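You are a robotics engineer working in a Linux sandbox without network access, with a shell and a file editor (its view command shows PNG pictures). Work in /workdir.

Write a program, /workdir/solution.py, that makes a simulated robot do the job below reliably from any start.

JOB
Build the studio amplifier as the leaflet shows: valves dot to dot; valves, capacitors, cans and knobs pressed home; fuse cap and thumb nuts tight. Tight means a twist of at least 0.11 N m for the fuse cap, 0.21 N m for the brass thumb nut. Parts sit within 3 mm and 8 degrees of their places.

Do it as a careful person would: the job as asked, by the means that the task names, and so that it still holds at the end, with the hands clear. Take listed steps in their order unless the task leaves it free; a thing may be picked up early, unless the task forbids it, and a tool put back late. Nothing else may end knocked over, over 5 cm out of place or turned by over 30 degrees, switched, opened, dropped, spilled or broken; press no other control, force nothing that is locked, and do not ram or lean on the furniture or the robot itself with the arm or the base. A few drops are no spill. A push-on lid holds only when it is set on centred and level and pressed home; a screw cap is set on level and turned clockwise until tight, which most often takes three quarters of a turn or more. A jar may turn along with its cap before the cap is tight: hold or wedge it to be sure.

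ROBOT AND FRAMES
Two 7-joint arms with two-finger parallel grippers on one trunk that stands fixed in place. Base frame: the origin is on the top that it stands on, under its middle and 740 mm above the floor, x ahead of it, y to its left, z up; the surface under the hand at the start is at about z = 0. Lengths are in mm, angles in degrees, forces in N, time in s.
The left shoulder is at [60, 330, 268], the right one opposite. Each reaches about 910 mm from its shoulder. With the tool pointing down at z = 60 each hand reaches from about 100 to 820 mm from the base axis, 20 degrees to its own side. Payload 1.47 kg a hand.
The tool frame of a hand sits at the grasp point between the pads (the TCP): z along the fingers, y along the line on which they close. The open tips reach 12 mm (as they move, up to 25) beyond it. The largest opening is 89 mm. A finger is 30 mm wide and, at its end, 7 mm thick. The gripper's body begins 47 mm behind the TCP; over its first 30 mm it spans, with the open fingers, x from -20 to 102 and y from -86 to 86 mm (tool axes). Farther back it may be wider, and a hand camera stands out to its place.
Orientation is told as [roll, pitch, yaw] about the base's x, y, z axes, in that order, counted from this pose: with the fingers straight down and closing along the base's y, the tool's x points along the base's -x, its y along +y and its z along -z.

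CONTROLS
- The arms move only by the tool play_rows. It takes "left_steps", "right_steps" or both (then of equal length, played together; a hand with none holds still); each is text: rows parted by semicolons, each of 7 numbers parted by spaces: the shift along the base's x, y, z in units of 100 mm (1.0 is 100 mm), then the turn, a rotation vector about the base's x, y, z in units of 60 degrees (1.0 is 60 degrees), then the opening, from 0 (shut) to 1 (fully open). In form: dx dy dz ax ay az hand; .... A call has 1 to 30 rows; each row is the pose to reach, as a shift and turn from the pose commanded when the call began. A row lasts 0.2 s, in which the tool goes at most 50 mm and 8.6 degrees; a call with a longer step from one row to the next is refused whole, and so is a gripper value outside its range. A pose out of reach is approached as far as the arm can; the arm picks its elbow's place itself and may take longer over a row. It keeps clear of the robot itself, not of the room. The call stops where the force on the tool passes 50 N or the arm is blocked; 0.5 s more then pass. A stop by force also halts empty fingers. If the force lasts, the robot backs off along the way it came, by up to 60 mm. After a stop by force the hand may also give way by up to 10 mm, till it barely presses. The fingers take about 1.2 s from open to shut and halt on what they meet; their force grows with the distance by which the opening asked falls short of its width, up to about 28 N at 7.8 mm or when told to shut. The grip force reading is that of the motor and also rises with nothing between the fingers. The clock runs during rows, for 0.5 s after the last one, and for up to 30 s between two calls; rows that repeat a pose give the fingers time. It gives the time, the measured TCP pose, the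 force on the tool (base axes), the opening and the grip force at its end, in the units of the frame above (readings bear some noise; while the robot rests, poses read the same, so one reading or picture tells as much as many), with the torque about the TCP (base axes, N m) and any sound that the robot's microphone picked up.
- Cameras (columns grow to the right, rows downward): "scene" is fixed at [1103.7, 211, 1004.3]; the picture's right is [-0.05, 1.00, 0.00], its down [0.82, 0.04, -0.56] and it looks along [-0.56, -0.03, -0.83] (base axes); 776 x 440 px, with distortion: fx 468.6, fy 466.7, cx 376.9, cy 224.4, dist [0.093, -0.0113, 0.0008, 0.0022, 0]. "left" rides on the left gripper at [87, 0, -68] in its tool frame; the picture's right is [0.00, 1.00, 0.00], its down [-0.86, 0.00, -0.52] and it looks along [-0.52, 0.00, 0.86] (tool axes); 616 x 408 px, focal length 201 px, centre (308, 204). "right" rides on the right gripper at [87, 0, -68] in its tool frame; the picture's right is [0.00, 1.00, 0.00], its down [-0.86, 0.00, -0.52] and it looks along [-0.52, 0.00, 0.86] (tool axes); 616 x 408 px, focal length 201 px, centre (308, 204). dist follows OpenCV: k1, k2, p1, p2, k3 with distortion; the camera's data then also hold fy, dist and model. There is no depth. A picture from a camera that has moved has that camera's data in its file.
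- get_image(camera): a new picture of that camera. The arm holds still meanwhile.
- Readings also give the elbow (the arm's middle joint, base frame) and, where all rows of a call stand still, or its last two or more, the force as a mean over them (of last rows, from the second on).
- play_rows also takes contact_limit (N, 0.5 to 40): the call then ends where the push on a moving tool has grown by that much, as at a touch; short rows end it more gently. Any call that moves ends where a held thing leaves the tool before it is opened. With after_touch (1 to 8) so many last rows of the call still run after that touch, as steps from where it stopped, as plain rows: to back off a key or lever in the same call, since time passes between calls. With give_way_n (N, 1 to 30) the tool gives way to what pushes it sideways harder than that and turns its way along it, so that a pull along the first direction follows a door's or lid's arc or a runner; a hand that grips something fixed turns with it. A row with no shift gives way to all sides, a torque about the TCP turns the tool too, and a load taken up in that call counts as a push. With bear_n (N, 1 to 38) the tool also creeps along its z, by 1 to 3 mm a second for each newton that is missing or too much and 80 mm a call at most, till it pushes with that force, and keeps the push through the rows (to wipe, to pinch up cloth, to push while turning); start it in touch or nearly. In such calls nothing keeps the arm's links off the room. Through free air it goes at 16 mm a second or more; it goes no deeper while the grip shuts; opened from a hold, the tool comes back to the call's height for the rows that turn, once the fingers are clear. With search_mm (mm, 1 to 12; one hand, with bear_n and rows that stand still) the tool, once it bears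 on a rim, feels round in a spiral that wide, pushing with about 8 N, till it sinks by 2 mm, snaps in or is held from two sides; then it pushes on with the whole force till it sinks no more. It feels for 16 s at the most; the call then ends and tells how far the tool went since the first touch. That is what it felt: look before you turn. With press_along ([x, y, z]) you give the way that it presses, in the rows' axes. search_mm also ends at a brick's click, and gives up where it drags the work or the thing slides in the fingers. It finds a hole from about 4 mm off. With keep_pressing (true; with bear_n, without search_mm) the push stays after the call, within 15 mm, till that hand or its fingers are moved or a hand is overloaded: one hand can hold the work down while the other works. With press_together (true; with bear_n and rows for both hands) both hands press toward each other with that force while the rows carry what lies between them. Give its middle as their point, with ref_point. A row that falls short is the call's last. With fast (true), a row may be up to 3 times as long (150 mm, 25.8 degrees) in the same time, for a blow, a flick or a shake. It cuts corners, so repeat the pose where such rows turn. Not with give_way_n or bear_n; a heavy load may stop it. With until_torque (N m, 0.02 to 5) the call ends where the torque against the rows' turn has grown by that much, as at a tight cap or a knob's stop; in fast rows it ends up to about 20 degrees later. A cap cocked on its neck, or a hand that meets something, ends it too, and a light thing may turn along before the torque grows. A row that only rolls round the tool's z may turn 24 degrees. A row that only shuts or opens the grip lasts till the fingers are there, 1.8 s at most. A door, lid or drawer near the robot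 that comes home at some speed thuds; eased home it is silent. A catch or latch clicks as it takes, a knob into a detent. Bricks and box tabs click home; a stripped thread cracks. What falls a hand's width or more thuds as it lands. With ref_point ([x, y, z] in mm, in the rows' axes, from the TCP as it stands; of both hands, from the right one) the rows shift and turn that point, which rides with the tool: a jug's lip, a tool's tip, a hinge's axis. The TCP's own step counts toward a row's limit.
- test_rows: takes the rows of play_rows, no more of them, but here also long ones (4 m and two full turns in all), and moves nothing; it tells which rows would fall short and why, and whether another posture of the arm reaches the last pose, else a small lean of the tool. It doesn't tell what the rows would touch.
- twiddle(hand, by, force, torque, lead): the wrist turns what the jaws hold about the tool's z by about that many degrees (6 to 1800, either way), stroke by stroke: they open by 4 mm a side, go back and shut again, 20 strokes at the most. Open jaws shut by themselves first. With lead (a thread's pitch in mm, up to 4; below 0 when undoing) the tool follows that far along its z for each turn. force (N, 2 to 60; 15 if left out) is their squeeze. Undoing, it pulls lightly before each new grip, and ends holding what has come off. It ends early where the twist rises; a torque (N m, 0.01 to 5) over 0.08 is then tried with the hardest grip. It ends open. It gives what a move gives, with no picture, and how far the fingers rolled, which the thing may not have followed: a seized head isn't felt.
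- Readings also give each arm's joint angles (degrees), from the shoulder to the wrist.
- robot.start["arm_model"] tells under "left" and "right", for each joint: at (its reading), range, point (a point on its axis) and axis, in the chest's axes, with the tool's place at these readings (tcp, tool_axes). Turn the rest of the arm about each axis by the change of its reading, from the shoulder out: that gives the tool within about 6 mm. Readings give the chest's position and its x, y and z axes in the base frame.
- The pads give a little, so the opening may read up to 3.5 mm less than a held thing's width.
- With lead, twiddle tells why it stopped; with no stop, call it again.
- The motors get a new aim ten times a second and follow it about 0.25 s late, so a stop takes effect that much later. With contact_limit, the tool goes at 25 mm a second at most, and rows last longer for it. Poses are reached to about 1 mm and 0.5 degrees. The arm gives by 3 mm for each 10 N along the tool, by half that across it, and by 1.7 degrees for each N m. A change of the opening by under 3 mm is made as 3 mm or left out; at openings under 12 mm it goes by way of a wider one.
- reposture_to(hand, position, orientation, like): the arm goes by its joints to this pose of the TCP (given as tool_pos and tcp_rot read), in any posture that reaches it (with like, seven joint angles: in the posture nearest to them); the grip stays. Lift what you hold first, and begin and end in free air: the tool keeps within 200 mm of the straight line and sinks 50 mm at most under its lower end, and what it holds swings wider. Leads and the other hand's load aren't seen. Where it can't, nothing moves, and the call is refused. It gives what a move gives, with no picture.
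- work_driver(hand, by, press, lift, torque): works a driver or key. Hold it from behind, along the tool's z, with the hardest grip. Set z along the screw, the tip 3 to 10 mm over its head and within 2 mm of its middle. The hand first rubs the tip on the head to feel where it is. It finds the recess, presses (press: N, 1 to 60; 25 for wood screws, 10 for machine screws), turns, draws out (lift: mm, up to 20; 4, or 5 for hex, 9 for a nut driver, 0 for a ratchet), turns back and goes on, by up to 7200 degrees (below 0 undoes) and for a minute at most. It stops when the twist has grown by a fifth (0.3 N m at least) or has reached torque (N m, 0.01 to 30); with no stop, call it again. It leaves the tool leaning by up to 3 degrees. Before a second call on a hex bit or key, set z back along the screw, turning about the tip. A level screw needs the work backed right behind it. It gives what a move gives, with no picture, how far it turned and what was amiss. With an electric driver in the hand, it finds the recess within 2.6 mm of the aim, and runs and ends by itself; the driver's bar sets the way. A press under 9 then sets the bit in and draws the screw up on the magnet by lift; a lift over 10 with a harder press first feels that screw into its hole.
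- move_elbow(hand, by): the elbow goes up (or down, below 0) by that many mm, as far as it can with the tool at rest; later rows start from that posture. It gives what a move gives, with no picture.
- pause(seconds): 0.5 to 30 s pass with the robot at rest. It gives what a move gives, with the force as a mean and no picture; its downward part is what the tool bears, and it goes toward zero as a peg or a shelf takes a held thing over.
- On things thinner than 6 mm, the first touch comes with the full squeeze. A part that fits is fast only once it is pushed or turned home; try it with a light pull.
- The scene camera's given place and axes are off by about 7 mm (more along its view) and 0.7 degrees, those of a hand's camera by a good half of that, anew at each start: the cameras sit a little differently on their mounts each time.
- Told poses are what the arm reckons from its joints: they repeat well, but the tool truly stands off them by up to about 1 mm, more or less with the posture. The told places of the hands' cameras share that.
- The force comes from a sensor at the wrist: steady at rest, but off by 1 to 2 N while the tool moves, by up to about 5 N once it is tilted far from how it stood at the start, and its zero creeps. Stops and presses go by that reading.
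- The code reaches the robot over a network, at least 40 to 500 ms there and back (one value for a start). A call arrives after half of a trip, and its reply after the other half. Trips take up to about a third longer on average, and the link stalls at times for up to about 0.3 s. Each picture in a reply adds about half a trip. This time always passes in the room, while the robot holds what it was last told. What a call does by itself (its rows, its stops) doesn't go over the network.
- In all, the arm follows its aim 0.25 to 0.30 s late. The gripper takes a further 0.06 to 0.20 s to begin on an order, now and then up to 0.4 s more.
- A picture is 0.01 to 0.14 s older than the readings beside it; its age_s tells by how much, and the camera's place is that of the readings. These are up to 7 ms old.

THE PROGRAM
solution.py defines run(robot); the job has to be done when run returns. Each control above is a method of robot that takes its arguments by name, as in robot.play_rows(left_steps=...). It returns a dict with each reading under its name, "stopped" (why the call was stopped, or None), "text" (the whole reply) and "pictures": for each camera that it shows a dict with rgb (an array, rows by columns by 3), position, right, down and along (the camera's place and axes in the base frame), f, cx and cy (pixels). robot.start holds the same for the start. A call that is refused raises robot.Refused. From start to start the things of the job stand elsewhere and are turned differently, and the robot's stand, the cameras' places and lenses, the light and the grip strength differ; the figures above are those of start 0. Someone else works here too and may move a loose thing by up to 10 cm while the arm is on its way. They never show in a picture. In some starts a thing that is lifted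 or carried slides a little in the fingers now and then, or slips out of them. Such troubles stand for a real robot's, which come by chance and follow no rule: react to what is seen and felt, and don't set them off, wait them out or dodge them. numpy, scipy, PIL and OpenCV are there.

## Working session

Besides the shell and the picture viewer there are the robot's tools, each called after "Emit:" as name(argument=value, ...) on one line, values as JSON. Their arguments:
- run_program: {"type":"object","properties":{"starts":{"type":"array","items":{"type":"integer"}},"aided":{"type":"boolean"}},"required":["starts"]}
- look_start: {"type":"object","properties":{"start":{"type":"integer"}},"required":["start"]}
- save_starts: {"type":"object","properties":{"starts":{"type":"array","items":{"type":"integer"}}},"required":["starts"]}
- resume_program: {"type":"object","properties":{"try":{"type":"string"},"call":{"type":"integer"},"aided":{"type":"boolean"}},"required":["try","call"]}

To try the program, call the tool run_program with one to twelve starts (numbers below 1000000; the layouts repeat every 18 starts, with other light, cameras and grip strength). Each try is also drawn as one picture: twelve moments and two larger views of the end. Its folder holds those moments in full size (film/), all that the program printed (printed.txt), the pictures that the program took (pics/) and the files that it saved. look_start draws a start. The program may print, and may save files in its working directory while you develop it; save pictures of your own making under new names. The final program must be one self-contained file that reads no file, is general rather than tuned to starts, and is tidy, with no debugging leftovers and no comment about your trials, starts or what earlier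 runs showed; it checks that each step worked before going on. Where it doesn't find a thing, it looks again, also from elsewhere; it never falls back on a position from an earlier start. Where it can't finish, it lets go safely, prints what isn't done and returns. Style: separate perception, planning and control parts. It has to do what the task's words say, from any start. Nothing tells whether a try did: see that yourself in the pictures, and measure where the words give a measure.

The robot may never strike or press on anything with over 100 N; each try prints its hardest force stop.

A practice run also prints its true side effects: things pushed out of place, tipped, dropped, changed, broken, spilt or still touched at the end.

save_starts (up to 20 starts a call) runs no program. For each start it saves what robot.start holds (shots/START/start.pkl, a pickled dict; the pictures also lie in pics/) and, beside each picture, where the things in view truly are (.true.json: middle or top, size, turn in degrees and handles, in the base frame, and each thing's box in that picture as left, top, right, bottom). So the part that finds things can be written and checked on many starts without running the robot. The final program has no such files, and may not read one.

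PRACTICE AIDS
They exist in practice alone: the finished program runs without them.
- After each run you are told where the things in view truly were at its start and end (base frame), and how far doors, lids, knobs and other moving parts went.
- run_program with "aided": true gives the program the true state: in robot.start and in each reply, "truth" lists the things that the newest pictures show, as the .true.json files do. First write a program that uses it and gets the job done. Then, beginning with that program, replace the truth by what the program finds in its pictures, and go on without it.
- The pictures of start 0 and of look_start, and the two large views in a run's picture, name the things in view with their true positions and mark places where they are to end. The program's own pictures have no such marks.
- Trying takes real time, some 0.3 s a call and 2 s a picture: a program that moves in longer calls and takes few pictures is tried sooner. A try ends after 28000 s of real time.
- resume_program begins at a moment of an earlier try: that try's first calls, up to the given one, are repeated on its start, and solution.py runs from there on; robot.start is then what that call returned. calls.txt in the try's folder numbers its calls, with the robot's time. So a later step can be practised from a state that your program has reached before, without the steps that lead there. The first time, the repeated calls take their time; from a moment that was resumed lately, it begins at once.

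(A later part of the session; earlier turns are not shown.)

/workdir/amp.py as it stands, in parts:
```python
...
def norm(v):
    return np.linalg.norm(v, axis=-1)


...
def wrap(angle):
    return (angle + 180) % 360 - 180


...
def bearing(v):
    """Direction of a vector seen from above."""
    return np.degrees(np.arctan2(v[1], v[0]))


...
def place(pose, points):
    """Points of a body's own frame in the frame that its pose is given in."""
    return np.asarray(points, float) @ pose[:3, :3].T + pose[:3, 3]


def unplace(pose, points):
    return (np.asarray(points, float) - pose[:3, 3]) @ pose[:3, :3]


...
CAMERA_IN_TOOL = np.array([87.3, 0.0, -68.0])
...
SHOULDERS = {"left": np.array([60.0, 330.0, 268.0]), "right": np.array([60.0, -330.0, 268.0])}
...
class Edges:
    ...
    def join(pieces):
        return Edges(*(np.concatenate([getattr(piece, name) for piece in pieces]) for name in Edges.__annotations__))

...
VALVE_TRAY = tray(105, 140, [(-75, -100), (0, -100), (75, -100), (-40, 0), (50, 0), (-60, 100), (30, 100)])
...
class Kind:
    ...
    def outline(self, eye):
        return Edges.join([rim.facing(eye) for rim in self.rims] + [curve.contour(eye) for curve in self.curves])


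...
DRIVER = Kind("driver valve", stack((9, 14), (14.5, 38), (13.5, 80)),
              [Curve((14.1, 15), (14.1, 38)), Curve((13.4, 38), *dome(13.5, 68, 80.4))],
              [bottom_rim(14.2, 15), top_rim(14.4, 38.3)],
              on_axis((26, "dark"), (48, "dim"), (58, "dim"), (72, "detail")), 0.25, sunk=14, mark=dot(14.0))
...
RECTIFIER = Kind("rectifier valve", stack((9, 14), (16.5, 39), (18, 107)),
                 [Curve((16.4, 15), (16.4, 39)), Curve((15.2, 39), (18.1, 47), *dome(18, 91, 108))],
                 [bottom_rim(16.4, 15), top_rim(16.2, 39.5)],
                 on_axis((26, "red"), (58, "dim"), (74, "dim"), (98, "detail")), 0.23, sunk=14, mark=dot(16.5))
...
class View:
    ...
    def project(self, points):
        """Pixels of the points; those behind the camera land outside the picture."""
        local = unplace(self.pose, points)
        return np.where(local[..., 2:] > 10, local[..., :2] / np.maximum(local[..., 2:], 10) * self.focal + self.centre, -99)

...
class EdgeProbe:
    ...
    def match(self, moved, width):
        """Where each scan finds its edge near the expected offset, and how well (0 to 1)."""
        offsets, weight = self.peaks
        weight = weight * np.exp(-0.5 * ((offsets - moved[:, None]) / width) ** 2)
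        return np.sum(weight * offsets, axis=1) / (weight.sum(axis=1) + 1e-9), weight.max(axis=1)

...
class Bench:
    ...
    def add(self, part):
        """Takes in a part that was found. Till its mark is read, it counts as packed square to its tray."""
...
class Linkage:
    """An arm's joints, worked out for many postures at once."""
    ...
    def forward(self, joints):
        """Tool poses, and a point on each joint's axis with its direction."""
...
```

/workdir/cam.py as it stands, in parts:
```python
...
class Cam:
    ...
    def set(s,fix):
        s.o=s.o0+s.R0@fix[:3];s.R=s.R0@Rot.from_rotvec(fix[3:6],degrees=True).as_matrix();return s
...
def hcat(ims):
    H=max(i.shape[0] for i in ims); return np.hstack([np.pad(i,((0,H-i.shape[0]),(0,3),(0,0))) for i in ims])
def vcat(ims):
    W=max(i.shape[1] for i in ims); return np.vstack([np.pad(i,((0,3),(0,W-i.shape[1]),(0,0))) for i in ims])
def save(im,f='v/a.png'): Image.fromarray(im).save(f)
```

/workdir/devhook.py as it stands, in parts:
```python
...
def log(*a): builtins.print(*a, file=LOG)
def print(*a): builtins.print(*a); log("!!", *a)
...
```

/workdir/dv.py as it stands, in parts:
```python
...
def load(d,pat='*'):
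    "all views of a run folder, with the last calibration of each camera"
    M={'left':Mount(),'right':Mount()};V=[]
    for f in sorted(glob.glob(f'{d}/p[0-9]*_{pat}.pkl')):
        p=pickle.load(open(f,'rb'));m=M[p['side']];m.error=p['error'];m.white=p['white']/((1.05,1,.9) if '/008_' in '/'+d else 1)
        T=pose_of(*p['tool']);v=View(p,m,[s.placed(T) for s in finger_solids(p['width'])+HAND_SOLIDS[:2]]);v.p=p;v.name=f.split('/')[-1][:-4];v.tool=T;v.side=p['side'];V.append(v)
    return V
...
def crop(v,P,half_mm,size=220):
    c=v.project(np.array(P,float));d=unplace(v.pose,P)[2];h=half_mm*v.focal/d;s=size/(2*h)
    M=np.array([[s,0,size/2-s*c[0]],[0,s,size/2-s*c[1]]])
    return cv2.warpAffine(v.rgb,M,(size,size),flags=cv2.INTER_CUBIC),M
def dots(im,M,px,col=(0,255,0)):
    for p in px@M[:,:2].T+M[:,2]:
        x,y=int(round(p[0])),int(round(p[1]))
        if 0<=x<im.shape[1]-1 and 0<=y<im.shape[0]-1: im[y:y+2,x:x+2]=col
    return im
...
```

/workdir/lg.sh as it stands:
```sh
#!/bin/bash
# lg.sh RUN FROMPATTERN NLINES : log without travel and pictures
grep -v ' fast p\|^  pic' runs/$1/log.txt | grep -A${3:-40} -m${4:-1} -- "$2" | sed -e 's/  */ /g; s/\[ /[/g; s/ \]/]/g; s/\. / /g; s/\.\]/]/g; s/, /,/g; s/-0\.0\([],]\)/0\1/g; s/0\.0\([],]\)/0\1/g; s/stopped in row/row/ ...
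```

```bash
cd /workdir; ./lg.sh 009_start39 "STEP driver" 100 2 175 | tail -n +24 | head -48
```

```text
 #161 t299 r play1 p[427.3 -65.3 104.6] h52.4 l32.8 F[-0.1 -0.3 -0.2] T[0.05,0,-0.02] w42.3
 #162 t302 r play15 conta=6 p[418.4 -57.9 34.7] h52.5 l32.8 F[-0.2 -0.3 -0.3] T[0.04,0,-0.01] w42.3
 #163 t304 r play1 p[418.2 -57.6 34.5] h52.6 l32.6 F[-0.2 -0.3 -0.1] T[0.03,0,0] w26.9
 #164 t306 r play6 p[418.1 -57.3 119.8] h52.6 l32.6 F[-0.2 -0.1 -0.7] T[0.02,0,-0.01] w26.9 foot100.2
LOAD driver valve True 0.44 e[-0.2 -0 0.5] yaw7.8 tilt0.2/1 mark None in tool [49.4 0.4 52.7] [-49.4 -0 -28.5]
LINEUP True 0.90 n113 at[205.6 -111.6 0 43.8 0]
 #167 t311 r play4 p[327.6 -153.3 98.6] h83.8 l59.9 F[0.6 -0.2 0.1] T[-0.05,0.1,0.06] w26.9 foot29.4
LOAD driver valve True 0.46 e[-0.9 -0.5 0.5] yaw7.9 tilt0.1/1 mark None in tool [49.3 0.7 52.6] [-49.3 0 -28.5]
LINEUP True 0.84 n156 at[205.5 -111.6 0 43.9 0]
 #169 t312 r play1 p[327.3 -151.9 95.2] h83.9 l60.0 F[0.6 -0.1 0.1] T[-0.05,0.1,0.07] w26.9 foot26.2
 #170 t313 r play1 p[326.9 -153 95] h83.8 l59.9 F[0.5 0 -0.1] T[-0.03,0.09,0.05] w26.9 foot25.9
 #171 t314 r play8 conta=3 p[326.9 -152.1 89.3] h83.8 l59.9 F[0.6 -0.2 0.3] T[0.01,0.07,0.06] w26.9 foot20.2 ['row 4: CONTACT']
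 #172 t331 r play3 bear_=8,searc=3 p[323.7 -153.5 86.7] h79.3 l61.0 F[4.4 -2.8 9.2] T[0.07,-0.19,-0.05] w26.5 foot18.1 ['went: [-3.1,-1.5,-2.4]']
 #173 t332 r play2 p[319.4 -150.4 94.8] h79.8 l60.7 F[0.6 -0.2 0] T[-0.03,0.1,0.07] w26.5 foot26.0
 #174 t333 r play1 p[327.9 -153 98.6] h83.6 l60.0 F[0.6 -0.1 0] T[-0.03,0.1,0.06] w26.5 foot29.6
LOAD driver valve True 0.48 e[-0.7 -0.6 0.3] yaw4.7 tilt0.6/1 mark None in tool [48.3 1.1 53] [-49.1 -0.2 -28.9]
LINEUP True 0.81 n154 at[205.3 -112.3 0 44.1 0]
 #176 t334 r play1 p[327.2 -152.8 94.5] h84.0 l59.5 F[0.7 -0.3 -0.1] T[-0.02,0.1,0.08] w26.5 foot26.0
 #177 t335 r play1 p[326.9 -154 94.3] h84.0 l59.5 F[0.6 -0.1 0] T[-0.04,0.1,0.07] w26.5 foot25.8
 #178 t336 r play8 conta=3 p[327.5 -153 88.4] h84.1 l59.6 F[0.7 0 0.7] T[0,0.08,0.06] w26.5 foot19.9 ['row 4: CONTACT']
 #179 t354 r play3 bear_=8,searc=3 p[327.3 -155 86.7] h83.7 l60.3 F[-0.7 3.8 10.1] T[0.41,0.2,0.15] w26.5 foot18.5 ['went: [-0.4,-1.8,-1.8]']
 #180 t355 r play2 p[328.3 -156.7 94.6] h84.6 l59.5 F[0.7 -0.3 0.1] T[-0.03,0.1,0.08] w26.5 foot26.1
 #181 t356 r play1 p[327.2 -153.7 97.9] h83.9 l59.5 F[0.7 -0.2 -0.2] T[0,0.1,0.08] w26.5 foot29.4
LOAD driver valve True 0.53 e[-0.7 1.2 0] yaw1.9 tilt7.9/6 mark None in tool [50.9 1.6 46.6] [-52.6 -0.5 -21.9]
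LINEUP True 0.84 n154 at[205.1 -111.9 0 44 0]
 #183 t357 r play1 p[326.8 -155.5 90] h83.8 l67.5 F[0.8 -0.3 -0.2] T[-0.01,0.09,0.1] w26.5 foot25.2
 #184 t357 r play1 p[327 -155.3 91.2] h83.8 l67.4 F[0.8 -0.3 -0.2] T[0,0.1,0.11] w26.5 foot26.3
 #185 t359 r play8 conta=3 p[326.7 -155 84.8] h83.8 l67.4 F[1.1 0.2 0.2] T[0.02,0.07,0.08] w26.5 foot19.9 ['row 4: CONTACT']
 #186 t376 r play3 bear_=8,searc=3 p[326.4 -154.3 83.4] h85.9 l67.5 F[1.9 -3.4 8.5] T[0.05,-0.01,0.05] w26.5 foot18.6 ['went: [-0.3,0.6,-0.5]']
 #187 t377 r play2 p[324.6 -152.5 90.7] h85.2 l67.4 F[0.6 -0.3 -0.2] T[0,0.08,0.09] w26.5 foot25.8
!! Setback: the driver valve finds no way in.
RECOVER
 #188 t380 r play12 p[324.9 -152.5 265.5] h85.3 l67.4 F[0.7 -0.3 -0.1] T[-0.01,0.09,0.1] w26.5 foot200.6
!! Setback: there is no place to put the driver valve back.
RECOVER
 #189 t381 r play1 p[324.8 -152.4 270.2] h85.3 l67.4 F[0.7 -0.3 -0.2] T[-0.01,0.08,0.09] w26.5 foot205.3
!! Setback: there is no place to put the driver valve back.
RECOVER
 #190 t382 r play1 p[324.8 -153 275.9] h85.3 l67.4 F[0.9 -0.3 -0.1] T[-0.01,0.09,0.12] w26.5 foot211.0
!! Setback: there is no place to put the driver valve back.
RECOVER
 #191 t383 r play1 p[324.5 -152.6 280.7] h85.3 l67.4 F[0.8 -0.5 -0.2] T[0.02,0.08,0.1] w26.5 foot215.8
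!! Setback: there is no place to put the driver valve back.
RECOVER
 #192 t385 r play1 p[324.5 -152.7 285.7] h85.3 l67.4 F[0.8 -0.3 -0.4] T[0.03,0.09,0.1] w26.5 foot220.8
!! Setback: there is no place to put the driver valve back.
RECOVER
 #193 t386 r play1 p[324.1 -152.6 290.6] h85.3 l67.4 F[0.7 -0.2 -0.2] T[0,0.09,0.09] w26.5 foot225.7
```

```bash
cd /workdir; ./lg.sh 009_start49 "STEP rect" 30 1 175; grep -h "^GRASP" runs/009*/log.txt | grep -v socket | sort | uniq -c
```

```text
STEP rectifier valve (-62,0) cpu35
GRASP rectifier valve right spin-190 pitch30 cost18.0 open50 (75,-100)
CONFIRM rectifier valve True 0.31 e[-1.4 -0.9 0.2] yaw-88.8 tilt27.5/27 mark -
 #78 t160 r play1 p[216.7 65.4 153.4] h-141.2 l4.7 F[-0.1 0 -0.2] T[0.02,-0.02,-0.01] w50.0
 #79 t164 r play15 conta=6 p[220.1 59.9 83.5] h-140.7 l5.2 F[0 0.2 -0.1] T[-0.02,-0.01,0] w50.0
 #80 t165 r play1 p[220.1 59.7 83.4] h-140.7 l5.2 F[-0.1 -0.2 0.1] T[0,-0.03,0] w35.6
 #81 t167 r play6 p[219.9 59.8 167.7] h-140.7 l5.2 F[-0.2 0.1 -0.9] T[-0.01,-0.04,-0.01] w35.6 foot87.9
LOAD rectifier valve True 0.41 e[0.4 -0.5 -0.2] yaw-88.9 tilt1.5/0 mark None in tool [-35 0.3 79] [27.2 -0 -50.1]
LINEUP True 0.81 n121 at[199.5 -118.2 0 47.3 0]
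 #84 t172 r play4 p[321.8 -138.2 114.3] h-112.7 l28.6 F[0 -0.6 -0.8] T[0.09,-0.01,0.01] w35.6 foot28.2
LOAD rectifier valve True 0.37 e[0.7 -0.7 -0] yaw-89.6 tilt0.4/1 mark None in tool [-34.5 0.3 78.9] [27 -0 -50.2]
LINEUP True 0.76 n114 at[199.2 -117.5 0 47.3 0]
 #86 t174 r play1 p[321 -135.2 112.8] h-112.6 l28.1 F[-0.2 -0.4 -0.8] T[0.07,-0.04,0] w35.6 foot26.9
 #87 t174 r play1 p[320 -136.4 111.5] h-112.7 l28.1 F[-0.1 -0.5 -0.6] T[0.07,-0.03,0] w35.6 foot25.6
 #88 t176 r play8 conta=3 p[319.6 -137 106.3] h-113.0 l28.4 F[-0.3 -0.7 0] T[0.09,0,0.01] w35.6 foot20.5 ['row 4: CONTACT']
 #89 t193 r play3 bear_=8,searc=3 p[322.3 -137.1 106] h-114.5 l28.7 F[-1.9 0.3 6.4] T[0.25,0.13,0.01] w35.2 foot20.2 ['went: [2.0,-0.1,-0.3]']
 #90 t194 r play1 p[321.2 -138 112.1] h-115.3 l28.3 F[0 -0.7 -0.6] T[0.09,0,0.02] w35.2 foot26.3
 #91 t195 r play1 p[320.1 -136.8 114.5] h-112.8 l28.2 F[0.2 -0.5 -0.9] T[0.1,0.01,0.02] w35.2 foot28.6
LOAD rectifier valve True 0.36 e[0.1 -0.5 0.2] yaw-89.8 tilt0.2/1 mark None in tool [-34.2 0.2 78.9] [26.8 0 -50.3]
LINEUP True 0.75 n119 at[199.9 -118 0 47 0]
 #93 t196 r play1 p[321.7 -137.6 112] h-112.7 l28.2 F[0 -0.5 -0.6] T[0.07,0,0.01] w35.2 foot26.2
 #94 t197 r play1 p[321.5 -137.5 111.7] h-113.3 l28.0 F[0 -0.6 -0.8] T[0.1,-0.01,0.02] w35.2 foot25.9
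 #95 t199 r play8 conta=3 p[321.4 -137.3 106.1] h-113.2 l28.2 F[-0.1 -0.4 -0.2] T[0.07,0,0.01] w35.2 foot20.3 ['row 4: CONTACT']
 #96 t216 r play3 bear_=8,searc=3 p[324.3 -138.4 104.3] h-112.5 l28.3 F[-2.9 0.8 8.4] T[0.17,0.22,0.01] w35.2 foot18.6 ['went: [2.3,-1.0,-1.9]']
 #97 t217 r play2 p[324.2 -139.5 112.1] h-113.3 l27.9 F[0.1 -0.6 -1] T[0.1,0,0.02] w35.2 foot26.3
 #98 t218 r play1 p[320.9 -137.2 114.1] h-112.9 l28.4 F[-0.3 -0.6 -1.1] T[0.11,-0.05,-0.01] w35.2 foot28.4
LOAD rectifier valve True 0.40 e[0.4 0.4 0.7] yaw-90.7 tilt7.3/9 mark None in tool [-40.7 0.2 74] [33.2 0 -46.3]
LINEUP True 0.73 n129 at[199.9 -118 0 47 0]
 #100 t219 r play1 p[319.4 -140.8 110.3] h-113.4 l35.6 F[-0.1 -0.7 -0.9] T[0.12,-0.02,0.02] w35.2 foot26.4
 #101 t220 r play1 p[320.8 -140.8 110.1] h-112.9 l35.5 F[0 -0.4 -0.9] T[0.08,-0.02,0.01] w35.2 foot26.2
 #102 t222 r play8 conta=3 p[320.2 -140.6 104.5] h-112.9 l35.5 F[-0.1 -0.7 0.1] T[0.1,-0.04,0.01] w35.2 foot20.6 ['row 4: CONTACT']
      1 GRASP capacitor right spin-180 pitch75 cost20.2 open47 (-50, -40)
      1 GRASP capacitor right spin0 pitch50 cost2.3 open47 (75, -100)
      1 GRASP capacitor right spin0 pitch50 cost2.4 open47 (75, -100)
      1 GRASP capacitor right spin10 pitch60 cost13.4 open47 (0, -100)
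      1 GRASP driver valve right spin10 pitch60 cost12.8 open43 (75, -100)
      1 GRASP output valve right spin-160 pitch70 cost21.7 open59 (75, -100)
      1 GRASP rectifier valve right spin-170 pitch70 cost20.4 open43 (75, -100)
      1 GRASP rectifier valve right spin-190 pitch30 cost18.0 open50 (75, -100)
```

```bash
cd /workdir; cat dv.py; sed -n 1,107p src/30_kit.py | grep -n -i -A12 "tray" | sed -n 1,70p; grep "pic" runs/009_start39/log.txt | tail -8
```

```text
from amp import *
STAND=MAST+COLUMNS
import pickle,glob,time,json,sys
from cam import hcat,vcat,save,grid
np.set_printoptions(precision=2,suppress=True,linewidth=170)
def oldview(f,mount):
    p=pickle.load(open(f,'rb'));T=pose_of(*p['tool'])
    v=View(p,mount,[s.placed(T) for s in finger_solids(p['width'])+HAND_SOLIDS[:2]]);v.p=p;return v
def desc(T): return np.r_[T[:3,3],bearing(T[:3,0]),angle_between(T[:3,2],Z)]
def load(d,pat='*'):
    "all views of a run folder, with the last calibration of each camera"
    M={'left':Mount(),'right':Mount()};V=[]
    for f in sorted(glob.glob(f'{d}/p[0-9]*_{pat}.pkl')):
        p=pickle.load(open(f,'rb'));m=M[p['side']];m.error=p['error'];m.white=p['white']/((1.05,1,.9) if '/008_' in '/'+d else 1)
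        T=pose_of(*p['tool']);v=View(p,m,[s.placed(T) for s in finger_solids(p['width'])+HAND_SOLIDS[:2]]);v.p=p;v.name=f.split('/')[-1][:-4];v.tool=T;v.side=p['side'];V.append(v)
    return V
def truth_of(v): return v.p['truth'] or []
def crop(v,P,half_mm,size=220):
    c=v.project(np.array(P,float));d=unplace(v.pose,P)[2];h=half_mm*v.focal/d;s=size/(2*h)
    M=np.array([[s,0,size/2-s*c[0]],[0,s,size/2-s*c[1]]])
    return cv2.warpAffine(v.rgb,M,(size,size),flags=cv2.INTER_CUBIC),M
def dots(im,M,px,col=(0,255,0)):
    for p in px@M[:,:2].T+M[:,2]:
        x,y=int(round(p[0])),int(round(p[1]))
        if 0<=x<im.shape[1]-1 and 0<=y<im.shape[0]-1: im[y:y+2,x:x+2]=col
    return im
def target_of(v):
    "truth thing that a close-up was aimed at"
    tag=v.name.split('_')[2];c=[t for t in truth_of(v) if t['name'].replace(' ','')==tag]
    if not c: return None
    return min(c,key=lambda t:min(angle_between(np.array(t['centre'])-v.eye,v.pose[:3,2])*2,norm((np.array(t['centre'])-v.tool[:3,3])[:2])))
RUNS=sorted(glob.glob('/workdir/runs/008_*'))
KINDS={'can capacitor':CAPACITOR,'driver valve':DRIVER,'rectifier valve':RECTIFIER,'output valve':OUTPUT,'fluted knob':KNOB,'fuse cap':CAP,'shield can':CAN,'cartridge fuse':FUSE,'valve guard':GUARD,'nut':NUT}
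def upright_pose(t): return pose_of((*t['centre'][:2],t['foot_top_z'][0]),turn(Z,t['yaw']))
def overlay(v,K,P,half=None,size=260,col=(0,255,0)):
    im,M=crop(v,place(P,(0,0,K.height/2)),half or max(K.height*.55,K.solids[0].half[0]*1.1)+10,size)
    return dots(im,M,v.project(place(P,K.outline(unplace(P,v.eye)).points)),col)
def with_nuts(tr):
    t=[t for t in tr if t['name']=='fuse cap'][0];T=pose_of(t['centre'],turn(Z,t['yaw']))
    return tr+[dict(name='nut',centre=place(T,q),yaw=t['yaw'],tilt=0,foot_top_z=[20,36],size=[28,28,16]) for q in((-160,70,-5),(-80,70,-5))]
79:    """The chassis or a tray. Its first shape is the box on whose top parts may rest."""
80-    shapes: list
81-    edges: Edges
82-    holes: list = ()
83-    pose: np.ndarray = None
84-
85-    @property
86-    def solids(self):
87-        return [shape.placed(self.pose) for shape in self.shapes]
88-
89-    @property
90-    def top(self):
91-        return 2 * self.shapes[0].half[2]
--
97:def tray(half_length, half_width, holes=()):
98:    rim = Edges.rectangle(half_length, half_width, TRAY_TOP, faces=((0, 1), (1, 0)))
99:    return Fixture([Solid.box((-half_length, -half_width, 0), (half_length, half_width, TRAY_TOP))],
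100:                   Edges.join([rim, *(Edges.circle((x, y, TRAY_TOP), 9, +1, spacing=2) for x, y in holes)]), holes)
101-
102-
103:TRAY_TOP = 20.0
104-CHASSIS = Fixture(CHASSIS_SHAPES, printed_edges())
105:VALVE_TRAY = tray(105, 140, [(-75, -100), (0, -100), (75, -100), (-40, 0), (50, 0), (-60, 100), (30, 100)])
106:SMALL_TRAY = tray(120, 150)
107-
  pic p043_r_overdrivervalve.pkl call142
  pic p044_r_highdrivervalve.pkl call150
  pic p045_r_hoverdrivervalve.pkl call152
  pic p046_r_overdrivervalve.pkl call160
  pic p047_r_highdrivervalve.pkl call166
  pic p048_r_hoverdrivervalve.pkl call168
  pic p049_r_hoverdrivervalve.pkl call175
  pic p050_r_hoverdrivervalve.pkl call182
```

```bash
cd /workdir; export OMP_NUM_THREADS=1 OPENBLAS_NUM_THREADS=1; cat > t.py <<'E'
from dv import *
ims=[]
for run,pat in (('009_start39','hoverdrivervalve'),('009_start49','hoverrectifiervalve')):
    V=load('runs/'+run,pat); v=V[-3] if '39' in run else V[0]
    T=[f for f in v.p['fixtures'] if f[1]][0][2]
    P=place(T,(75,-100,20))
    im,M=crop(v,P,45,380)
    raw=im.copy()
    dots(im,M,v.project(place(T,VALVE_TRAY.edges.points)))
    K=DRIVER if '39' in run else RECTIFIER; L=v.p['load'][1]
    dots(im,M,v.project(place(L,K.outline(unplace(L,v.eye)).points)),(255,0,0))
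    ims+=[hcat([raw,im])]
save(vcat(ims))
E
python t.py
```

```text
(no output)
```

View /workdir/v/a.png

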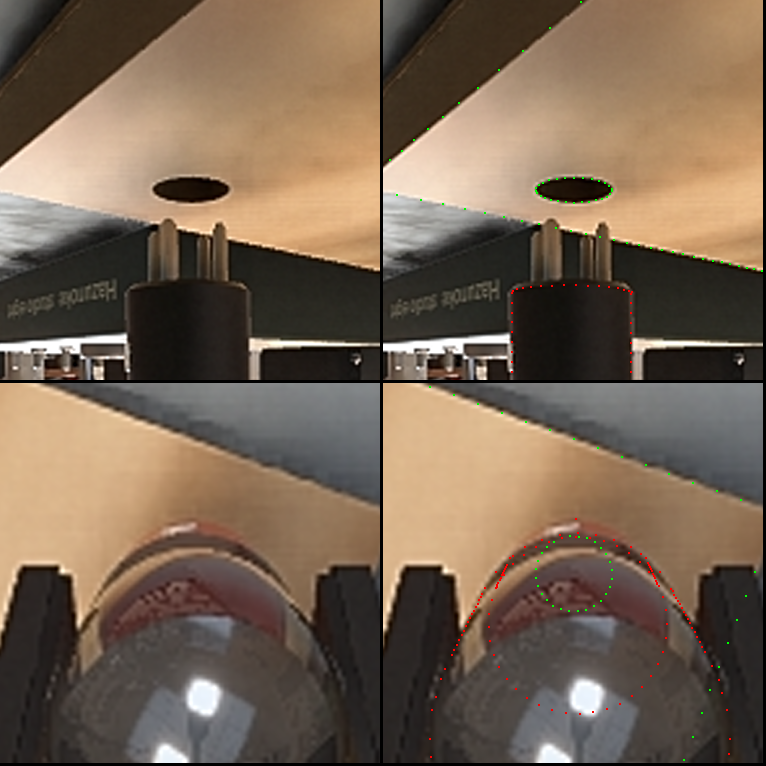

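```bash
cd /workdir; export OMP_NUM_THREADS=1 OPENBLAS_NUM_THREADS=1; cat > t.py <<'E'
from dv import *
for r in sorted(glob.glob('runs/009_*')+glob.glob('runs/008_*')):
    fs=sorted(glob.glob(r+'/p0[0-9]*.pkl'))
    T=None;seen={}
    for f in fs[:36]:
        p=pickle.load(open(f,'rb'))
        if 'survey' in f:
            for t in p['truth'] or []:
                if ('valve' in t['name'] and 'guard' not in t['name']) or 'capac' in t['name']: seen[tuple(np.round(np.array(t['centre'])/15))]=t
        for x in p.get('fixtures',[]):
            if x[1]: T=x[2]
    if T is None: continue
    print(r[-2:],' '.join(f"{t['name'][:3]}:{wrap(t['yaw']-bearing(T[:3,0])):.0f}" if t['tilt']<8 else f"[{t['name'][:3]} tilt{t['tilt']}]" for t in seen.values()))
E
python t.py; for s in 37 45 48 50 46; do echo == $s; grep -v '^  pic\| fast p' runs/009_start$s/log.txt | grep -A22 "^GRASP.*)$" | grep "GRASP\|conta=3\|bear_\|!!\|LOAD" | sed -e 's/  */ /g; s/, /,/g' | cut -c1-150 | head -12; done
```

```text
36 can:0 can:0 dri:-105 dri:108 rec:91 out:0 out:0
37 [can tilt91] can:-0 dri:28 dri:-14 rec:-131 out:-0 out:-0
38 can:0 can:0 dri:98 dri:45 rec:-79 out:0 out:0
39 [can tilt91] can:0 [dri tilt92] dri:-30 rec:72 out:0 out:0
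40 [can tilt90] can:-0 dri:169 [dri tilt92] [rec tilt90] out:-0 out:-0
45 [can tilt90] can:-0 dri:-56 dri:-177 rec:28 out:-0 out:-0
46 [can tilt34] can:1 dri:96 dri:3 rec:-159 out:1 out:1
47 can:0 can:0 dri:0 dri:0 rec:172 out:0 out:169
48 can:1 can:1 dri:1 [dri tilt93] [rec tilt90] out:1 out:1
49 [can tilt90] can:0 dri:0 dri:124 [rec tilt27] out:0 out:0
50 can:0 can:0 dri:-30 dri:1 rec:-26 out:0 out:0
52 can:0 can:0 dri:-106 [dri tilt92] rec:-85 out:0 out:0
== 37
GRASP capacitor right spin0 pitch50 cost2.4 open47 (75,-100)
LOAD capacitor True 0.73 e[ 0.5 0.3 -0.2] yaw96.6 tilt0.3/1 mark - in tool [52. 0.2 63.6] [-43.5 -0.1 -36.9]
LOAD capacitor True 0.81 e[ 0.2 0.1 -0.1] yaw97.1 tilt0.7/0 mark - in tool [51.6 0.1 64.6] [-43. -0.1 -37.5]
 #98 t191 r play8 conta=3 p[ 340.4 -131.1 87.7] h-155.6 l49.2 F[-0.3 0.4 0.9] T[0.0,-0.06,0.05] w31.7 foot6.4 ['stopped in row 8: CONTACT']
GRASP capacitor right spin-210 pitch0 cost0.2 open47 socket
== 45
GRASP capacitor right spin-180 pitch75 cost20.2 open47 (-50,-40)
!! Setback: the fingers missed the capacitor.
GRASP capacitor right spin10 pitch60 cost13.4 open47 (0,-100)
LOAD capacitor True 0.63 e[ 0.2 0.1 -1.2] yaw21.1 tilt0.4/1 mark - in tool [58.9 -0. 55.8] [-49.2 0. -28.8]
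LOAD capacitor True 0.52 e[ 0.6 -0. -0.7] yaw20.6 tilt0.8/2 mark - in tool [58.4 0. 56.4] [-48.8 -0. -29.5]
 #165 t364 r play7 conta=3 p[ 273.1 -197.6 86.3] h-268.0 l58.7 F[ 0.1 -0.1 1.2] T[-0.14,-0.02,0.0] w32.0 foot7.2 ['stopped in row 7: CONTACT']
GRASP capacitor right spin30 pitch0 cost0.3 open47 socket
== 48
GRASP rectifier valve right spin-170 pitch70 cost20.4 open43 (75,-100)
LOAD rectifier valve True 0.39 e[0.1 0.5 0. ] yaw79.6 tilt1.8/1 mark None in tool [-70.4 -0. 40.9] [ 54.1 0.1 -17.9]
LOAD rectifier valve True 0.39 e[-0.6 0.2 1.1] yaw79.8 tilt0.5/1 mark None in tool [-70.8 0. 40.4] [ 54.2 0.2 -17.5]
 #88 t202 r play8 conta=3 p[ 342.1 -151.7 86.7] h-47.8 l72.3 F[-0.2 0.1 -0.4] T[0.17,0.07,-0.04] w36.0 foot7.0 ['stopped in row 8: CONTACT']
GRASP rectifier valve right spin-210 pitch0 cost5.4 open50 socket
== 50
GRASP output valve right spin-160 pitch70 cost21.7 open59 (75,-100)
LOAD output valve True 0.43 e[-1.1 0.4 0.3] yaw49.6 tilt1.8/1 mark None in tool [-72.6 -0.3 51.2] [ 54.1 0.1 -18. ]
LOAD output valve True 0.47 e[-1.4 0.7 1.1] yaw49.6 tilt0.0/1 mark None in tool [-72.3 -0.2 51.4] [ 54. 0.2 -18.2]
 #691 t1768 r play8 conta=3 p[ 309.1 -118.2 106. ] h-214.5 l71.5 F[0. 0.4 0.3] T[-0.03,-0.05,-0.02] w42.8 foot21.2 ['stopped in row 4: CONTACT']
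 #692 t1786 r play3 bear_=8,searc=3 p[ 306.9 -117.7 105.3] h-214.2 l71.8 F[2. 3.8 6. ] T[0.13,-0.37,0.11] w42.8 foot20.6 ['the right tool went since t
LOAD output valve True 0.45 e[-1.1 0.6 1.4] yaw49.3 tilt1.6/3 mark None in tool [-71. -0.1 53.6] [ 53.4 0.2 -19.9]
 #698 t1793 r play8 conta=3 p[ 308.7 -117.5 106.8] h-214.6 l69.4 F[0. 0.1 1. ] T[-0.02,-0.02,0.02] w42.8 foot21.4 ['stopped in row 4: CONTACT']
 #699 t1811 r play3 bear_=8,searc=3 p[ 308.9 -114.6 106.1] h-217.5 l69.6 F[-2.3 -0.7 6. ] T[-0.29,0.0,-0.13] w42.4 foot20.8 ['the right tool went sinc
== 46
```

```bash
cd /workdir; grep "out of reach" runs/009*/log.txt | sed -e 's/  */ /g; s/, /,/g; s/runs.009_start//; s/log.txt//; s/hand out of reach,approached as far as the arm can//; s/F\[.*\] w/w/' | cut -c1-210 | awk 'NR<=34 && (NR%2==1)'; ./lg.sh 009_start46 "STEP cap" 6; cat src/20_robot_shape.py
```

```text
40/: #62 t124 r play11 fast p[ 50. 113.1 329.7] h-47.5 l34.9 w88.8 q[ 90 19 16 78 -22 115 -30] ['right : row 7 (row 7: the arm would meet the other arm; short by 32.0 mm and 0.0 degrees)']
40/: #66 t129 r play8 fast p[ 56.4 103.9 331. ] h-66.8 l35.3 w88.8 q[ 95 22 3 72 -12 120 -18] ['right : row 2 (row 2: the arm would meet the other arm; short by 9.0 mm and 15.0 degrees)']
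40/: #68 t130 r play3 fast p[ 56.5 103.9 334. ] h-66.8 l35.3 w88.8 q[ 95 22 3 71 -12 120 -18] ['right : row 1 (row 1: the arm would meet the other arm; short by 32.0 mm and 0.0 degrees)']
45/: #66 t132 r play15 conta=6 p[ 174.8 -131.3 87.3] h41.8 l0.1 w46.7 ["right : row 15 (row 15: the arm would meet the robot's body; short by 4.0 mm and 0.0 degrees)"]
46/: #80 t147 l play9 fast p[ 167.2 -153.8 345.3] h36.5 l0.0 w46.8 q[ 66 4 12 94 -1 83 -65] ['left : row 4 (row 4: the arm would meet the other arm; short by 30.0 mm and 0.0 degrees)']
46/: #84 t152 l play7 fast p[ 166.9 -153.6 346.7] h36.5 l0.0 w46.8 q[ 75 3 3 93 0 83 -66] ['left : row 2 (row 2: the arm would meet the other arm; short by 32.0 mm and 0.0 degrees)']
46/: #88 t156 l play7 fast p[ 166.5 -154.2 347.5] h36.5 l0.0 w46.8 q[ 74 4 4 93 0 83 -66] ['left : row 2 (row 2: the arm would meet the other arm; short by 31.0 mm and 0.0 degrees)']
46/: #92 t160 l play7 fast p[ 166.3 -154.2 347. ] h36.5 l0.0 w46.8 q[ 73 4 5 93 0 83 -66] ['left : row 2 (row 2: the arm would meet the other arm; short by 32.0 mm and 0.0 degrees)']
46/: #96 t164 l play7 fast p[ 166.7 -154.2 347.3] h36.5 l0.0 w46.8 q[ 72 4 6 93 0 83 -66] ['left : row 2 (row 2: the arm would meet the other arm; short by 32.0 mm and 0.0 degrees)']
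47/: #61 t120 r play9 fast p[123.8 79.9 230. ] h-51.9 l24.8 w88.8 q[ 71 5 20 110 -17 85 -33] ['right : row 1 (row 1: the arm would meet the other arm; short by 1.0 mm and 17.0 degrees)']
47/: #67 t130 r play6 fast p[125.1 81.3 229.6] h-88.5 l13.8 w49.9 q[ 61 1 21 114 -2 79 -9] ['right : row 1 (row 1: the arm would meet the other arm; short by 0.0 mm and 17.0 degrees)']
48/: #73 t171 r play14 fast p[112. 93. 230.5] h-109.4 l28.7 w42.8 q[56 16 25 97 3 95 10] ['right : row 5 (row 5: the arm would meet the other arm; short by 2.0 mm and 3.0 degrees)']
49/: #67 t137 r play5 fast p[195.5 74.1 205. ] h-47.1 l35.0 w88.8 q[ 72 11 15 109 -27 87 -38] ['right : row 4 (row 4: the arm would meet the other arm; short by 9.0 mm and 0.0 degrees)']
49/: #120 t291 r play3 bear_=8,searc=3 p[ 319.7 -140.9 101.9] h-112.3 l38.5 w35.2 foot16.0 ['right : row 3 (row 3: joint 4 at its end (1 is at the shoulder); short by 0.0 mm and 0.0 degrees)','the right tool we
50/: #62 t152 r play11 fast p[ 88.8 77.7 230.4] h-71.9 l24.9 w88.8 q[ 67 9 25 106 -10 91 -14] ['right : row 6 (row 6: the arm would meet the other arm; short by 0.0 mm and 10.0 degrees)']
50/: #381 t973 r play3 bear_=28.0,searc=4 p[455.7 220.6 208.2] h-117.1 l6.1 w45.6 foot121.4 ['right : row 3 (row 3: the arm is stretched; short by 0.0 mm and 0.0 degrees)','the right tool went since the first t
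50/: #400 t1034 r play6 p[468.8 227.1 217.2] h-120.2 l1.7 w44.3 foot126.9 ['right : row 2 (row 2: the arm is stretched; short by 12.0 mm and 0.0 degrees)']
STEP capacitor (-22,68) cpu37
GRASP capacitor left spin-10 pitch0 cost8.0 open47 socket
 #76 t142 l repo1 p[166.1 -154.5 400.5] h36.4 l0.3 F[-0.4 -0.2 -0.5] T[0.01,-0.05,-0.01] w88.7 q[68 6 11 81 -1 93 -65]
 #79 t146 l repo1 p[165.7 -154.9 400.1] h36.5 l0.1 F[-0.5 -0.3 -0.5] T[0.02,-0.07,0] w46.8 q[66 6 12 82 -1 92 -65]
!! Setback: the arm falls short.
RECOVER
STOCK () []
# ======================================================================================================================
# Dimensions: the robot
# ======================================================================================================================

FULL_OPENING = 88.8
CAMERA_IN_TOOL = np.array([87.3, 0.0, -68.0])
CAMERA_TILT = 31.1                                   # between the fingers and the hand camera's line of sight
SHOULDERS = {"left": np.array([60.0, 330.0, 268.0]), "right": np.array([60.0, -330.0, 268.0])}

MAST = [Solid.cylinder(-8, 0, 0, 100, 50),           # between the arms: foot, bracket and tube
        Solid.box((-140, -30, 85), (70, 31, 138)),
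        Solid.cylinder(0, 0, 0, 700, 30).placed(pose_of((-10, 0, 130), turn(Y, -17)))]
COLUMNS = [Solid.cylinder(x, y, 0, 330, 68) for x, y, _ in SHOULDERS.values()]
BENCH = Solid.box((-1500, -1500, -100), (1500, 1500, 0))


def fingertip(opening):
    """How far the fingers reach beyond the TCP at an opening."""
    return 55 * np.sqrt(1 - ((opening - 18) / 110) ** 2) - 30


def finger_solids(opening):
    """The two fingers with their links, in the tool's frame."""
    tip, pad = fingertip(opening), opening / 2
    steps = [(15, 0, 7, tip - 12, tip), (15, 0, 12, tip - 37, tip - 12), (15, 3, 22, tip - 50, tip - 37),
             (19, 8, 41, -77, tip - 50)]
    return [Solid.box((-x, min(s * (pad + a), s * (pad + b)), low), (x, max(s * (pad + a), s * (pad + b)), high))
            for x, a, b, low, high in steps for s in (-1, 1)]


HAND_SOLIDS = [Solid.box((-20, -50, -77), (20, 50, -47)),        # palm
               Solid.box((-33, -54, -150), (33, 54, -72)),       # housing
               Solid.box((-62, -21, -135), (-33, 21, -82)),      # the box on its front
               Solid.box((66, -26, -100), (104, 26, -47)),       # camera
               Solid.box((33, -15, -150), (95, 15, -90)),        # the camera's stalk
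               Solid.cylinder(0, 0, -280, -150, 52)]             # wrist
```

```bash
cd /workdir; cat src/60_planning.py
```

```text
# ======================================================================================================================
# Planning: reach and paths
# ======================================================================================================================

class Linkage:
    """An arm's joints, worked out for many postures at once."""

    def __init__(self, model, chest):
        self.zero, self.range = np.array(model["at"]), np.array(model["range"])
        self.points, self.axes = np.array(model["point"]) + chest, unit(model["axis"])
        self.tool = pose_of(np.array(model["tcp"]) + chest, Rotation.from_matrix(np.array(model["tool_axes"]).T).as_matrix())
        self.roll = np.sign(self.axes[6] @ self.tool[:3, 2])

    def forward(self, joints):
        """Tool poses, and a point on each joint's axis with its direction."""
        chain, points, axes = np.tile(np.eye(4), (len(joints), 1, 1)), [], []
        for point, axis, angles in zip(self.points, self.axes, (joints - self.zero).T):
            points.append(chain[:, :3, :3] @ point + chain[:, :3, 3])
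            axes.append(chain[:, :3, :3] @ axis)
            link = np.tile(np.eye(4), (len(joints), 1, 1))
            link[:, :3, :3] = Rotation.from_rotvec(np.radians(angles)[:, None] * axis).as_matrix()
            link[:, :3, 3] = point - link[:, :3, :3] @ point
            chain = chain @ link
        return chain @ self.tool, np.stack(points, axis=1), np.stack(axes, axis=1)

    def solve(self, joints, goals, rounds, elbow_up=False):
        """Postures near the given ones that reach the goals, and by how much (mm) they miss."""
        limits = self.range + (4, -4)
        limits[3] = (36, 177)                           # keeps the elbow from folding or stretching all the way
        for done in range(rounds + 1):
            tools, points, axes = self.forward(joints)
            twist = Rotation.from_matrix(goals[:, :3, :3] @ tools[:, :3, :3].transpose(0, 2, 1)).as_rotvec()
            error = np.hstack([(goals[:, :3, 3] - tools[:, :3, 3]) / 300, twist])
            if done == rounds or (not elbow_up and np.abs(error).max() < 1e-3):
                break
            slope = np.concatenate([np.cross(axes, tools[:, None, :3, 3] - points) / 300, axes], axis=2)
            if elbow_up:
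                slope[:, 2] = 0
            gram = slope.transpose(0, 2, 1) @ slope + 2e-3 * np.eye(6)
            step = (slope @ np.linalg.solve(gram, error[..., None]))[..., 0]
            joints = joints + np.degrees(step) / np.maximum(1, np.abs(step).max(axis=1) / 0.5)[:, None]
            if elbow_up:
                joints[:, 6] = wrap(joints[:, 6])
                limits[6] = (-180, 180)
            joints = np.clip(joints, *limits.T)
        return joints, 300 * norm(error)

    def posture_for(self, goals):
        """The posture with the elbow up for each goal, and whether it reaches the goal with room to spare."""
        goals = np.asarray(goals)
        wrist = goals[:, :3, 3] - 200 * goals[:, :3, 2] - self.points[0]
        joints = np.tile([0.0, -10, 0, 80, 0, 80, 0], (len(goals), 1))
        joints[:, 0] = bearing(wrist.T) * np.sign(self.axes[0, 2])
        local = self.forward(joints)[0][:, :3, :3].transpose(0, 2, 1) @ goals[:, :3, :3]
        joints[:, 6] = self.roll * np.degrees(np.arctan2(local[:, 1, 0] - local[:, 0, 1], local[:, 0, 0] + local[:, 1, 1]))
        joints, miss = self.solve(joints, goals, 14, elbow_up=True)
        return joints, (miss < 1) & (np.abs(joints[:, 6]) < 165) & (np.abs(joints[:, 4]) < 150) & (joints[:, 5] > 15)

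    def forearm_clearance(self, joints, solids):
        points = self.forward(joints)[1]
        along = np.linspace(0, 1, 7)[:, None]
        forearm = points[:, None, 3] * (1 - along) + points[:, None, 5] * along
        return clearance([solid for solid in solids if solid not in COLUMNS], forearm, 80).min(axis=1) - 55


@lru_cache(maxsize=None)
def hand_skin(opening):
    """Points on the fingers and on the rest of the hand, in the tool's frame."""
    fingers = finger_solids(opening)
    return (np.concatenate([solid.skin(7) for solid in fingers[:6]]),
            np.concatenate([solid.skin(11 if solid.half[2] < 30 else 18) for solid in fingers[6:] + HAND_SOLIDS]))


def hand_clearance(tools, opening, solids, load=()):
    """For each tool pose, the room round the hand and round what it holds (solids in the tool's frame)."""
    tools = np.asarray(tools)
    fingers, body = hand_skin(round(opening))
    points = np.concatenate([body, fingers, *(solid.skin(9) for solid in load)])
    room = clearance(solids, points @ tools[:, :3, :3].transpose(0, 2, 1) + tools[:, None, :3, 3], 30)
    room[:, :len(body)] -= 3
    return room.min(axis=1)


def glide(start, goal, stride, swing, long_way=False, round_about=None):
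    """Evenly spaced poses from after the start to the goal, turning about the vertical by the short or the long way,
    along a straight line or an arc round a point."""
    yaw = wrap(heading_of(goal) - heading_of(start))
    if long_way:
        yaw -= np.copysign(360, yaw)
    rest = rotation_vector(start[:3, :3].T @ turn(Z, -yaw) @ goal[:3, :3])
    centre = np.zeros(3) if round_about is None else round_about
    near, far = start[:3, 3] - centre, goal[:3, 3] - centre
    arc = 0 if round_about is None else bearing(far) - bearing(near)
    far = turn(Z, -arc) @ far
    length = np.hypot(norm(far - near), np.radians(arc) * max(norm(near[:2]), norm(far[:2])))
    count = max(1, int(np.ceil(max(length / stride, np.hypot(yaw, norm(rest)) / swing))))
    return [pose_of(centre + turn(Z, share * arc) @ (near + share * (far - near)),
                    turn(Z, share * yaw) @ start[:3, :3] @ Rotation.from_rotvec(share * rest, degrees=True).as_matrix())
            for share in np.arange(1, count + 1) / count]


def lifted(linkage, tool, height):
    """The pose raised to a height, and drawn toward the shoulder or pushed from it if it is out of reach there."""
    top = shifted(tool, max(0, height - tool[2, 3]) * Z)
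    inward = unit((linkage.points[0] - top[:3, 3]) * (1, 1, 0))
    options = [shifted(top, distance * inward) for distance in (0, 20, -30, 45, -60, 80, -100, 120)]
    return options[int(np.argmax(linkage.posture_for(options)[1]))]


def plan_path(linkage, joints, start, goal, opening, solids, load, lowest=0.0):
    """Legs of poses from start to goal that keep clear of the solids and that the arm can follow, or None."""
    def routes():
        if lowest <= min(start[2, 3], goal[2, 3]):
            yield [goal]
        for height in max(start[2, 3], goal[2, 3], lowest) + np.array([0, 50, 110, 190]):
            yield [lifted(linkage, start, height), lifted(linkage, goal, height), goal]

    needed = min(14, hand_clearance([start, goal], opening, solids, load).min() - 1.5)
    for corners in routes():
        for long_way in (False, True):
            legs = [glide(here, there, 22, 9, long_way and abs(wrap(heading_of(there) - heading_of(here))) > 1,
                          linkage.points[0])
                    for here, there in zip([start] + corners, corners) if not np.allclose(here, there)]
            poses = [pose for leg in legs for pose in leg]
            if not poses:
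                return []
            postures = follow(linkage, joints, poses)
            if postures is not None:
                if (linkage.forearm_clearance(postures, solids).min() > 0
                        and hand_clearance(poses, opening, solids, load).min() >= needed):
                    return legs
                break
    return None


def follow(linkage, joints, poses):
    """The postures that the arm takes along these poses, or None if it falls short."""
    postures = [np.array([joints], float)]
    for pose in poses:
        posture, miss = linkage.solve(postures[-1], pose[None], 4)
        if miss[0] > 8:
            return None
        postures.append(posture)
    return np.concatenate(postures[1:])


def camera_on(target, distance, heading, elevation, lean=None):
    """The tool pose whose camera looks at the target along this heading, down by this elevation."""
    sight = turn(Z, heading) @ turn(Y, elevation) @ X
    axes = tool_axes(heading, 90 - elevation - CAMERA_TILT if lean is None else lean)
    return pose_of(target - distance * sight - axes @ CAMERA_IN_TOOL, axes)


def first_free(linkage, tools, opening, solids, room=15, load=()):
    """The first of these tool poses that the arm can take with this much room, or None."""
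    if len(tools):
        joints, reachable = linkage.posture_for(tools)
        for tool in np.array(tools)[reachable & (linkage.forearm_clearance(joints, solids) > 12)]:
            if hand_clearance([tool], opening, solids, load)[0] >= room:
                return tool
    return None


def fanned(angle, step, count):
    """An angle, followed by its neighbours on either side."""
    return angle + step * np.array(sorted(range(-count, count + 1), key=abs))


def overviews(centre, heading, distance):
    """Poses from which a hand's camera sees the surroundings of a point, the best first."""
    return [camera_on(centre, distance, angle, elevation, lean)
            for elevation, lean in ((66, 0), (75, 0), (70, -10), (66, 14), (84, -10)) for angle in fanned(heading, 15, 2)]


def close_ups(point, heading, solids):
    """Poses from which a hand's camera sees a point from nearby and aslant, the best first."""
    options = [(abs(angle - heading) / 15 + abs(elevation - 47) / 8 + (distance - 165) / 25 + aside / 25,
                camera_on(point, distance, angle, elevation, 90 - elevation - aside))
               for angle, elevation, distance, aside in product(fanned(heading, 18, 4), (37, 47, 57, 68), (165, 205, 250), (8, 30))]
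    tools = np.array([tool for _, tool in sorted(options, key=lambda option: option[0])])
    eyes = tools[:, :3, :3] @ CAMERA_IN_TOOL + tools[:, :3, 3]
    return tools[free_range(solids, point, eyes) > norm(eyes - point)]
```

```bash
cd /workdir; export OMP_NUM_THREADS=1 OPENBLAS_NUM_THREADS=1; cat > t.py <<'E'
from dv import *
import re
rows=[]
for r in sorted(glob.glob('runs/009_*')):
    st=pickle.load(open(r+'/start.pkl','rb'))
    LK={s[0]:Linkage(st['arm_model'][s],np.array(st['chest position'])) for s in ('left','right')}
    Q={s[0]:np.array(st[s+'_joint angles']) for s in ('left','right')}
    for l in open(r+'/log.txt'):
        m=re.match(r'  #(\d+) t\d+ (\w) .* q\[(.*?)\]',l)
        if not m: continue
        s=m[2];Q[s]=np.array(m[3].split(),float);o='l' if s=='r' else 'r'
        T,P,_=LK[s].forward(Q[s][None]);T=T[0];P=P[0]
        To,Po,_=LK[o].forward(Q[o][None]);Po=Po[0]
        a=np.linspace(0,1,12)[:,None]
        mine={'fore':P[3]*(1-a)+P[5]*a,'hand':P[5]*(1-a)+place(T,-60*Z)*a,'cam':place(T,CAMERA_IN_TOOL)[None]}
        sh=SHOULDERS['left' if o=='l' else 'right']
        oth={'col':sh*(1,1,0)*(1-a)+sh*a,'up':Po[1]*(1-a)+Po[3]*a}
        d={k+'-'+j:norm(v[:,None]-w[None]).min() for k,v in mine.items() for j,w in oth.items()}
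        rows.append((r[-2:],m[1],s,'other arm' in l,d,Q[o].copy(),Po[3]))
seen=set()
for r in rows:
    if r[3] and (r[0],round(r[4]['hand-up'],-1)) not in seen:
        seen.add((r[0],round(r[4]['hand-up'],-1))); print(r[:3],{k:int(v) for k,v in r[4].items()},r[5][:4],r[6].round())
for k in rows[0][4]: print(k,np.sort([r[4][k] for r in rows if not r[3]])[:12].astype(int))
E
python t.py
```

```text
('40', '62', 'r') {'fore-col': 363, 'fore-up': 282, 'hand-col': 225, 'hand-up': 214, 'cam-col': 176, 'cam-up': 176} [  1.  11. -43.  75.] [154. 364. 548.]
('40', '65', 'r') {'fore-col': 370, 'fore-up': 289, 'hand-col': 227, 'hand-up': 216, 'cam-col': 180, 'cam-up': 179} [  1.  11. -43.  75.] [154. 364. 548.]
('46', '77', 'l') {'fore-col': 424, 'fore-up': 284, 'hand-col': 253, 'hand-up': 203, 'cam-col': 199, 'cam-up': 140} [ 10.  13. -56.  74.] [ 161. -356.  547.]
('46', '88', 'l') {'fore-col': 417, 'fore-up': 277, 'hand-col': 244, 'hand-up': 194, 'cam-col': 192, 'cam-up': 135} [ 10.  13. -56.  74.] [ 161. -356.  547.]
('47', '60', 'r') {'fore-col': 322, 'fore-up': 272, 'hand-col': 232, 'hand-up': 232, 'cam-col': 163, 'cam-up': 163} [ -5.  10. -36.  74.] [150. 369. 549.]
('47', '66', 'r') {'fore-col': 349, 'fore-up': 290, 'hand-col': 244, 'hand-up': 244, 'cam-col': 161, 'cam-up': 161} [ -5.  10. -36.  74.] [150. 369. 549.]
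('47', '67', 'r') {'fore-col': 346, 'fore-up': 290, 'hand-col': 245, 'hand-up': 245, 'cam-col': 161, 'cam-up': 162} [ -5.  10. -36.  74.] [150. 369. 549.]
('48', '73', 'r') {'fore-col': 311, 'fore-up': 243, 'hand-col': 221, 'hand-up': 221, 'cam-col': 162, 'cam-up': 163} [-34.   8.  -2.  75.] [136. 383. 551.]
('49', '67', 'r') {'fore-col': 283, 'fore-up': 246, 'hand-col': 246, 'hand-up': 241, 'cam-col': 182, 'cam-up': 190} [-23.   9. -14.  75.] [144. 379. 549.]
('50', '62', 'r') {'fore-col': 307, 'fore-up': 257, 'hand-col': 232, 'hand-up': 232, 'cam-col': 153, 'cam-up': 154} [-23.   8. -14.  75.] [139. 377. 551.]
fore-col [241 296 299 301 301 304 307 315 316 317 323 324]
fore-up [196 216 219 220 223 230 234 234 240 244 255 257]
hand-col [211 221 227 234 239 250 252 253 255 258 261 267]
hand-up [194 194 194 194 194 194 195 196 197 197 197 198]
cam-col [166 180 185 203 208 212 213 215 218 218 225 230]
cam-up [142 142 142 142 142 142 143 145 146 147 147 149]
```

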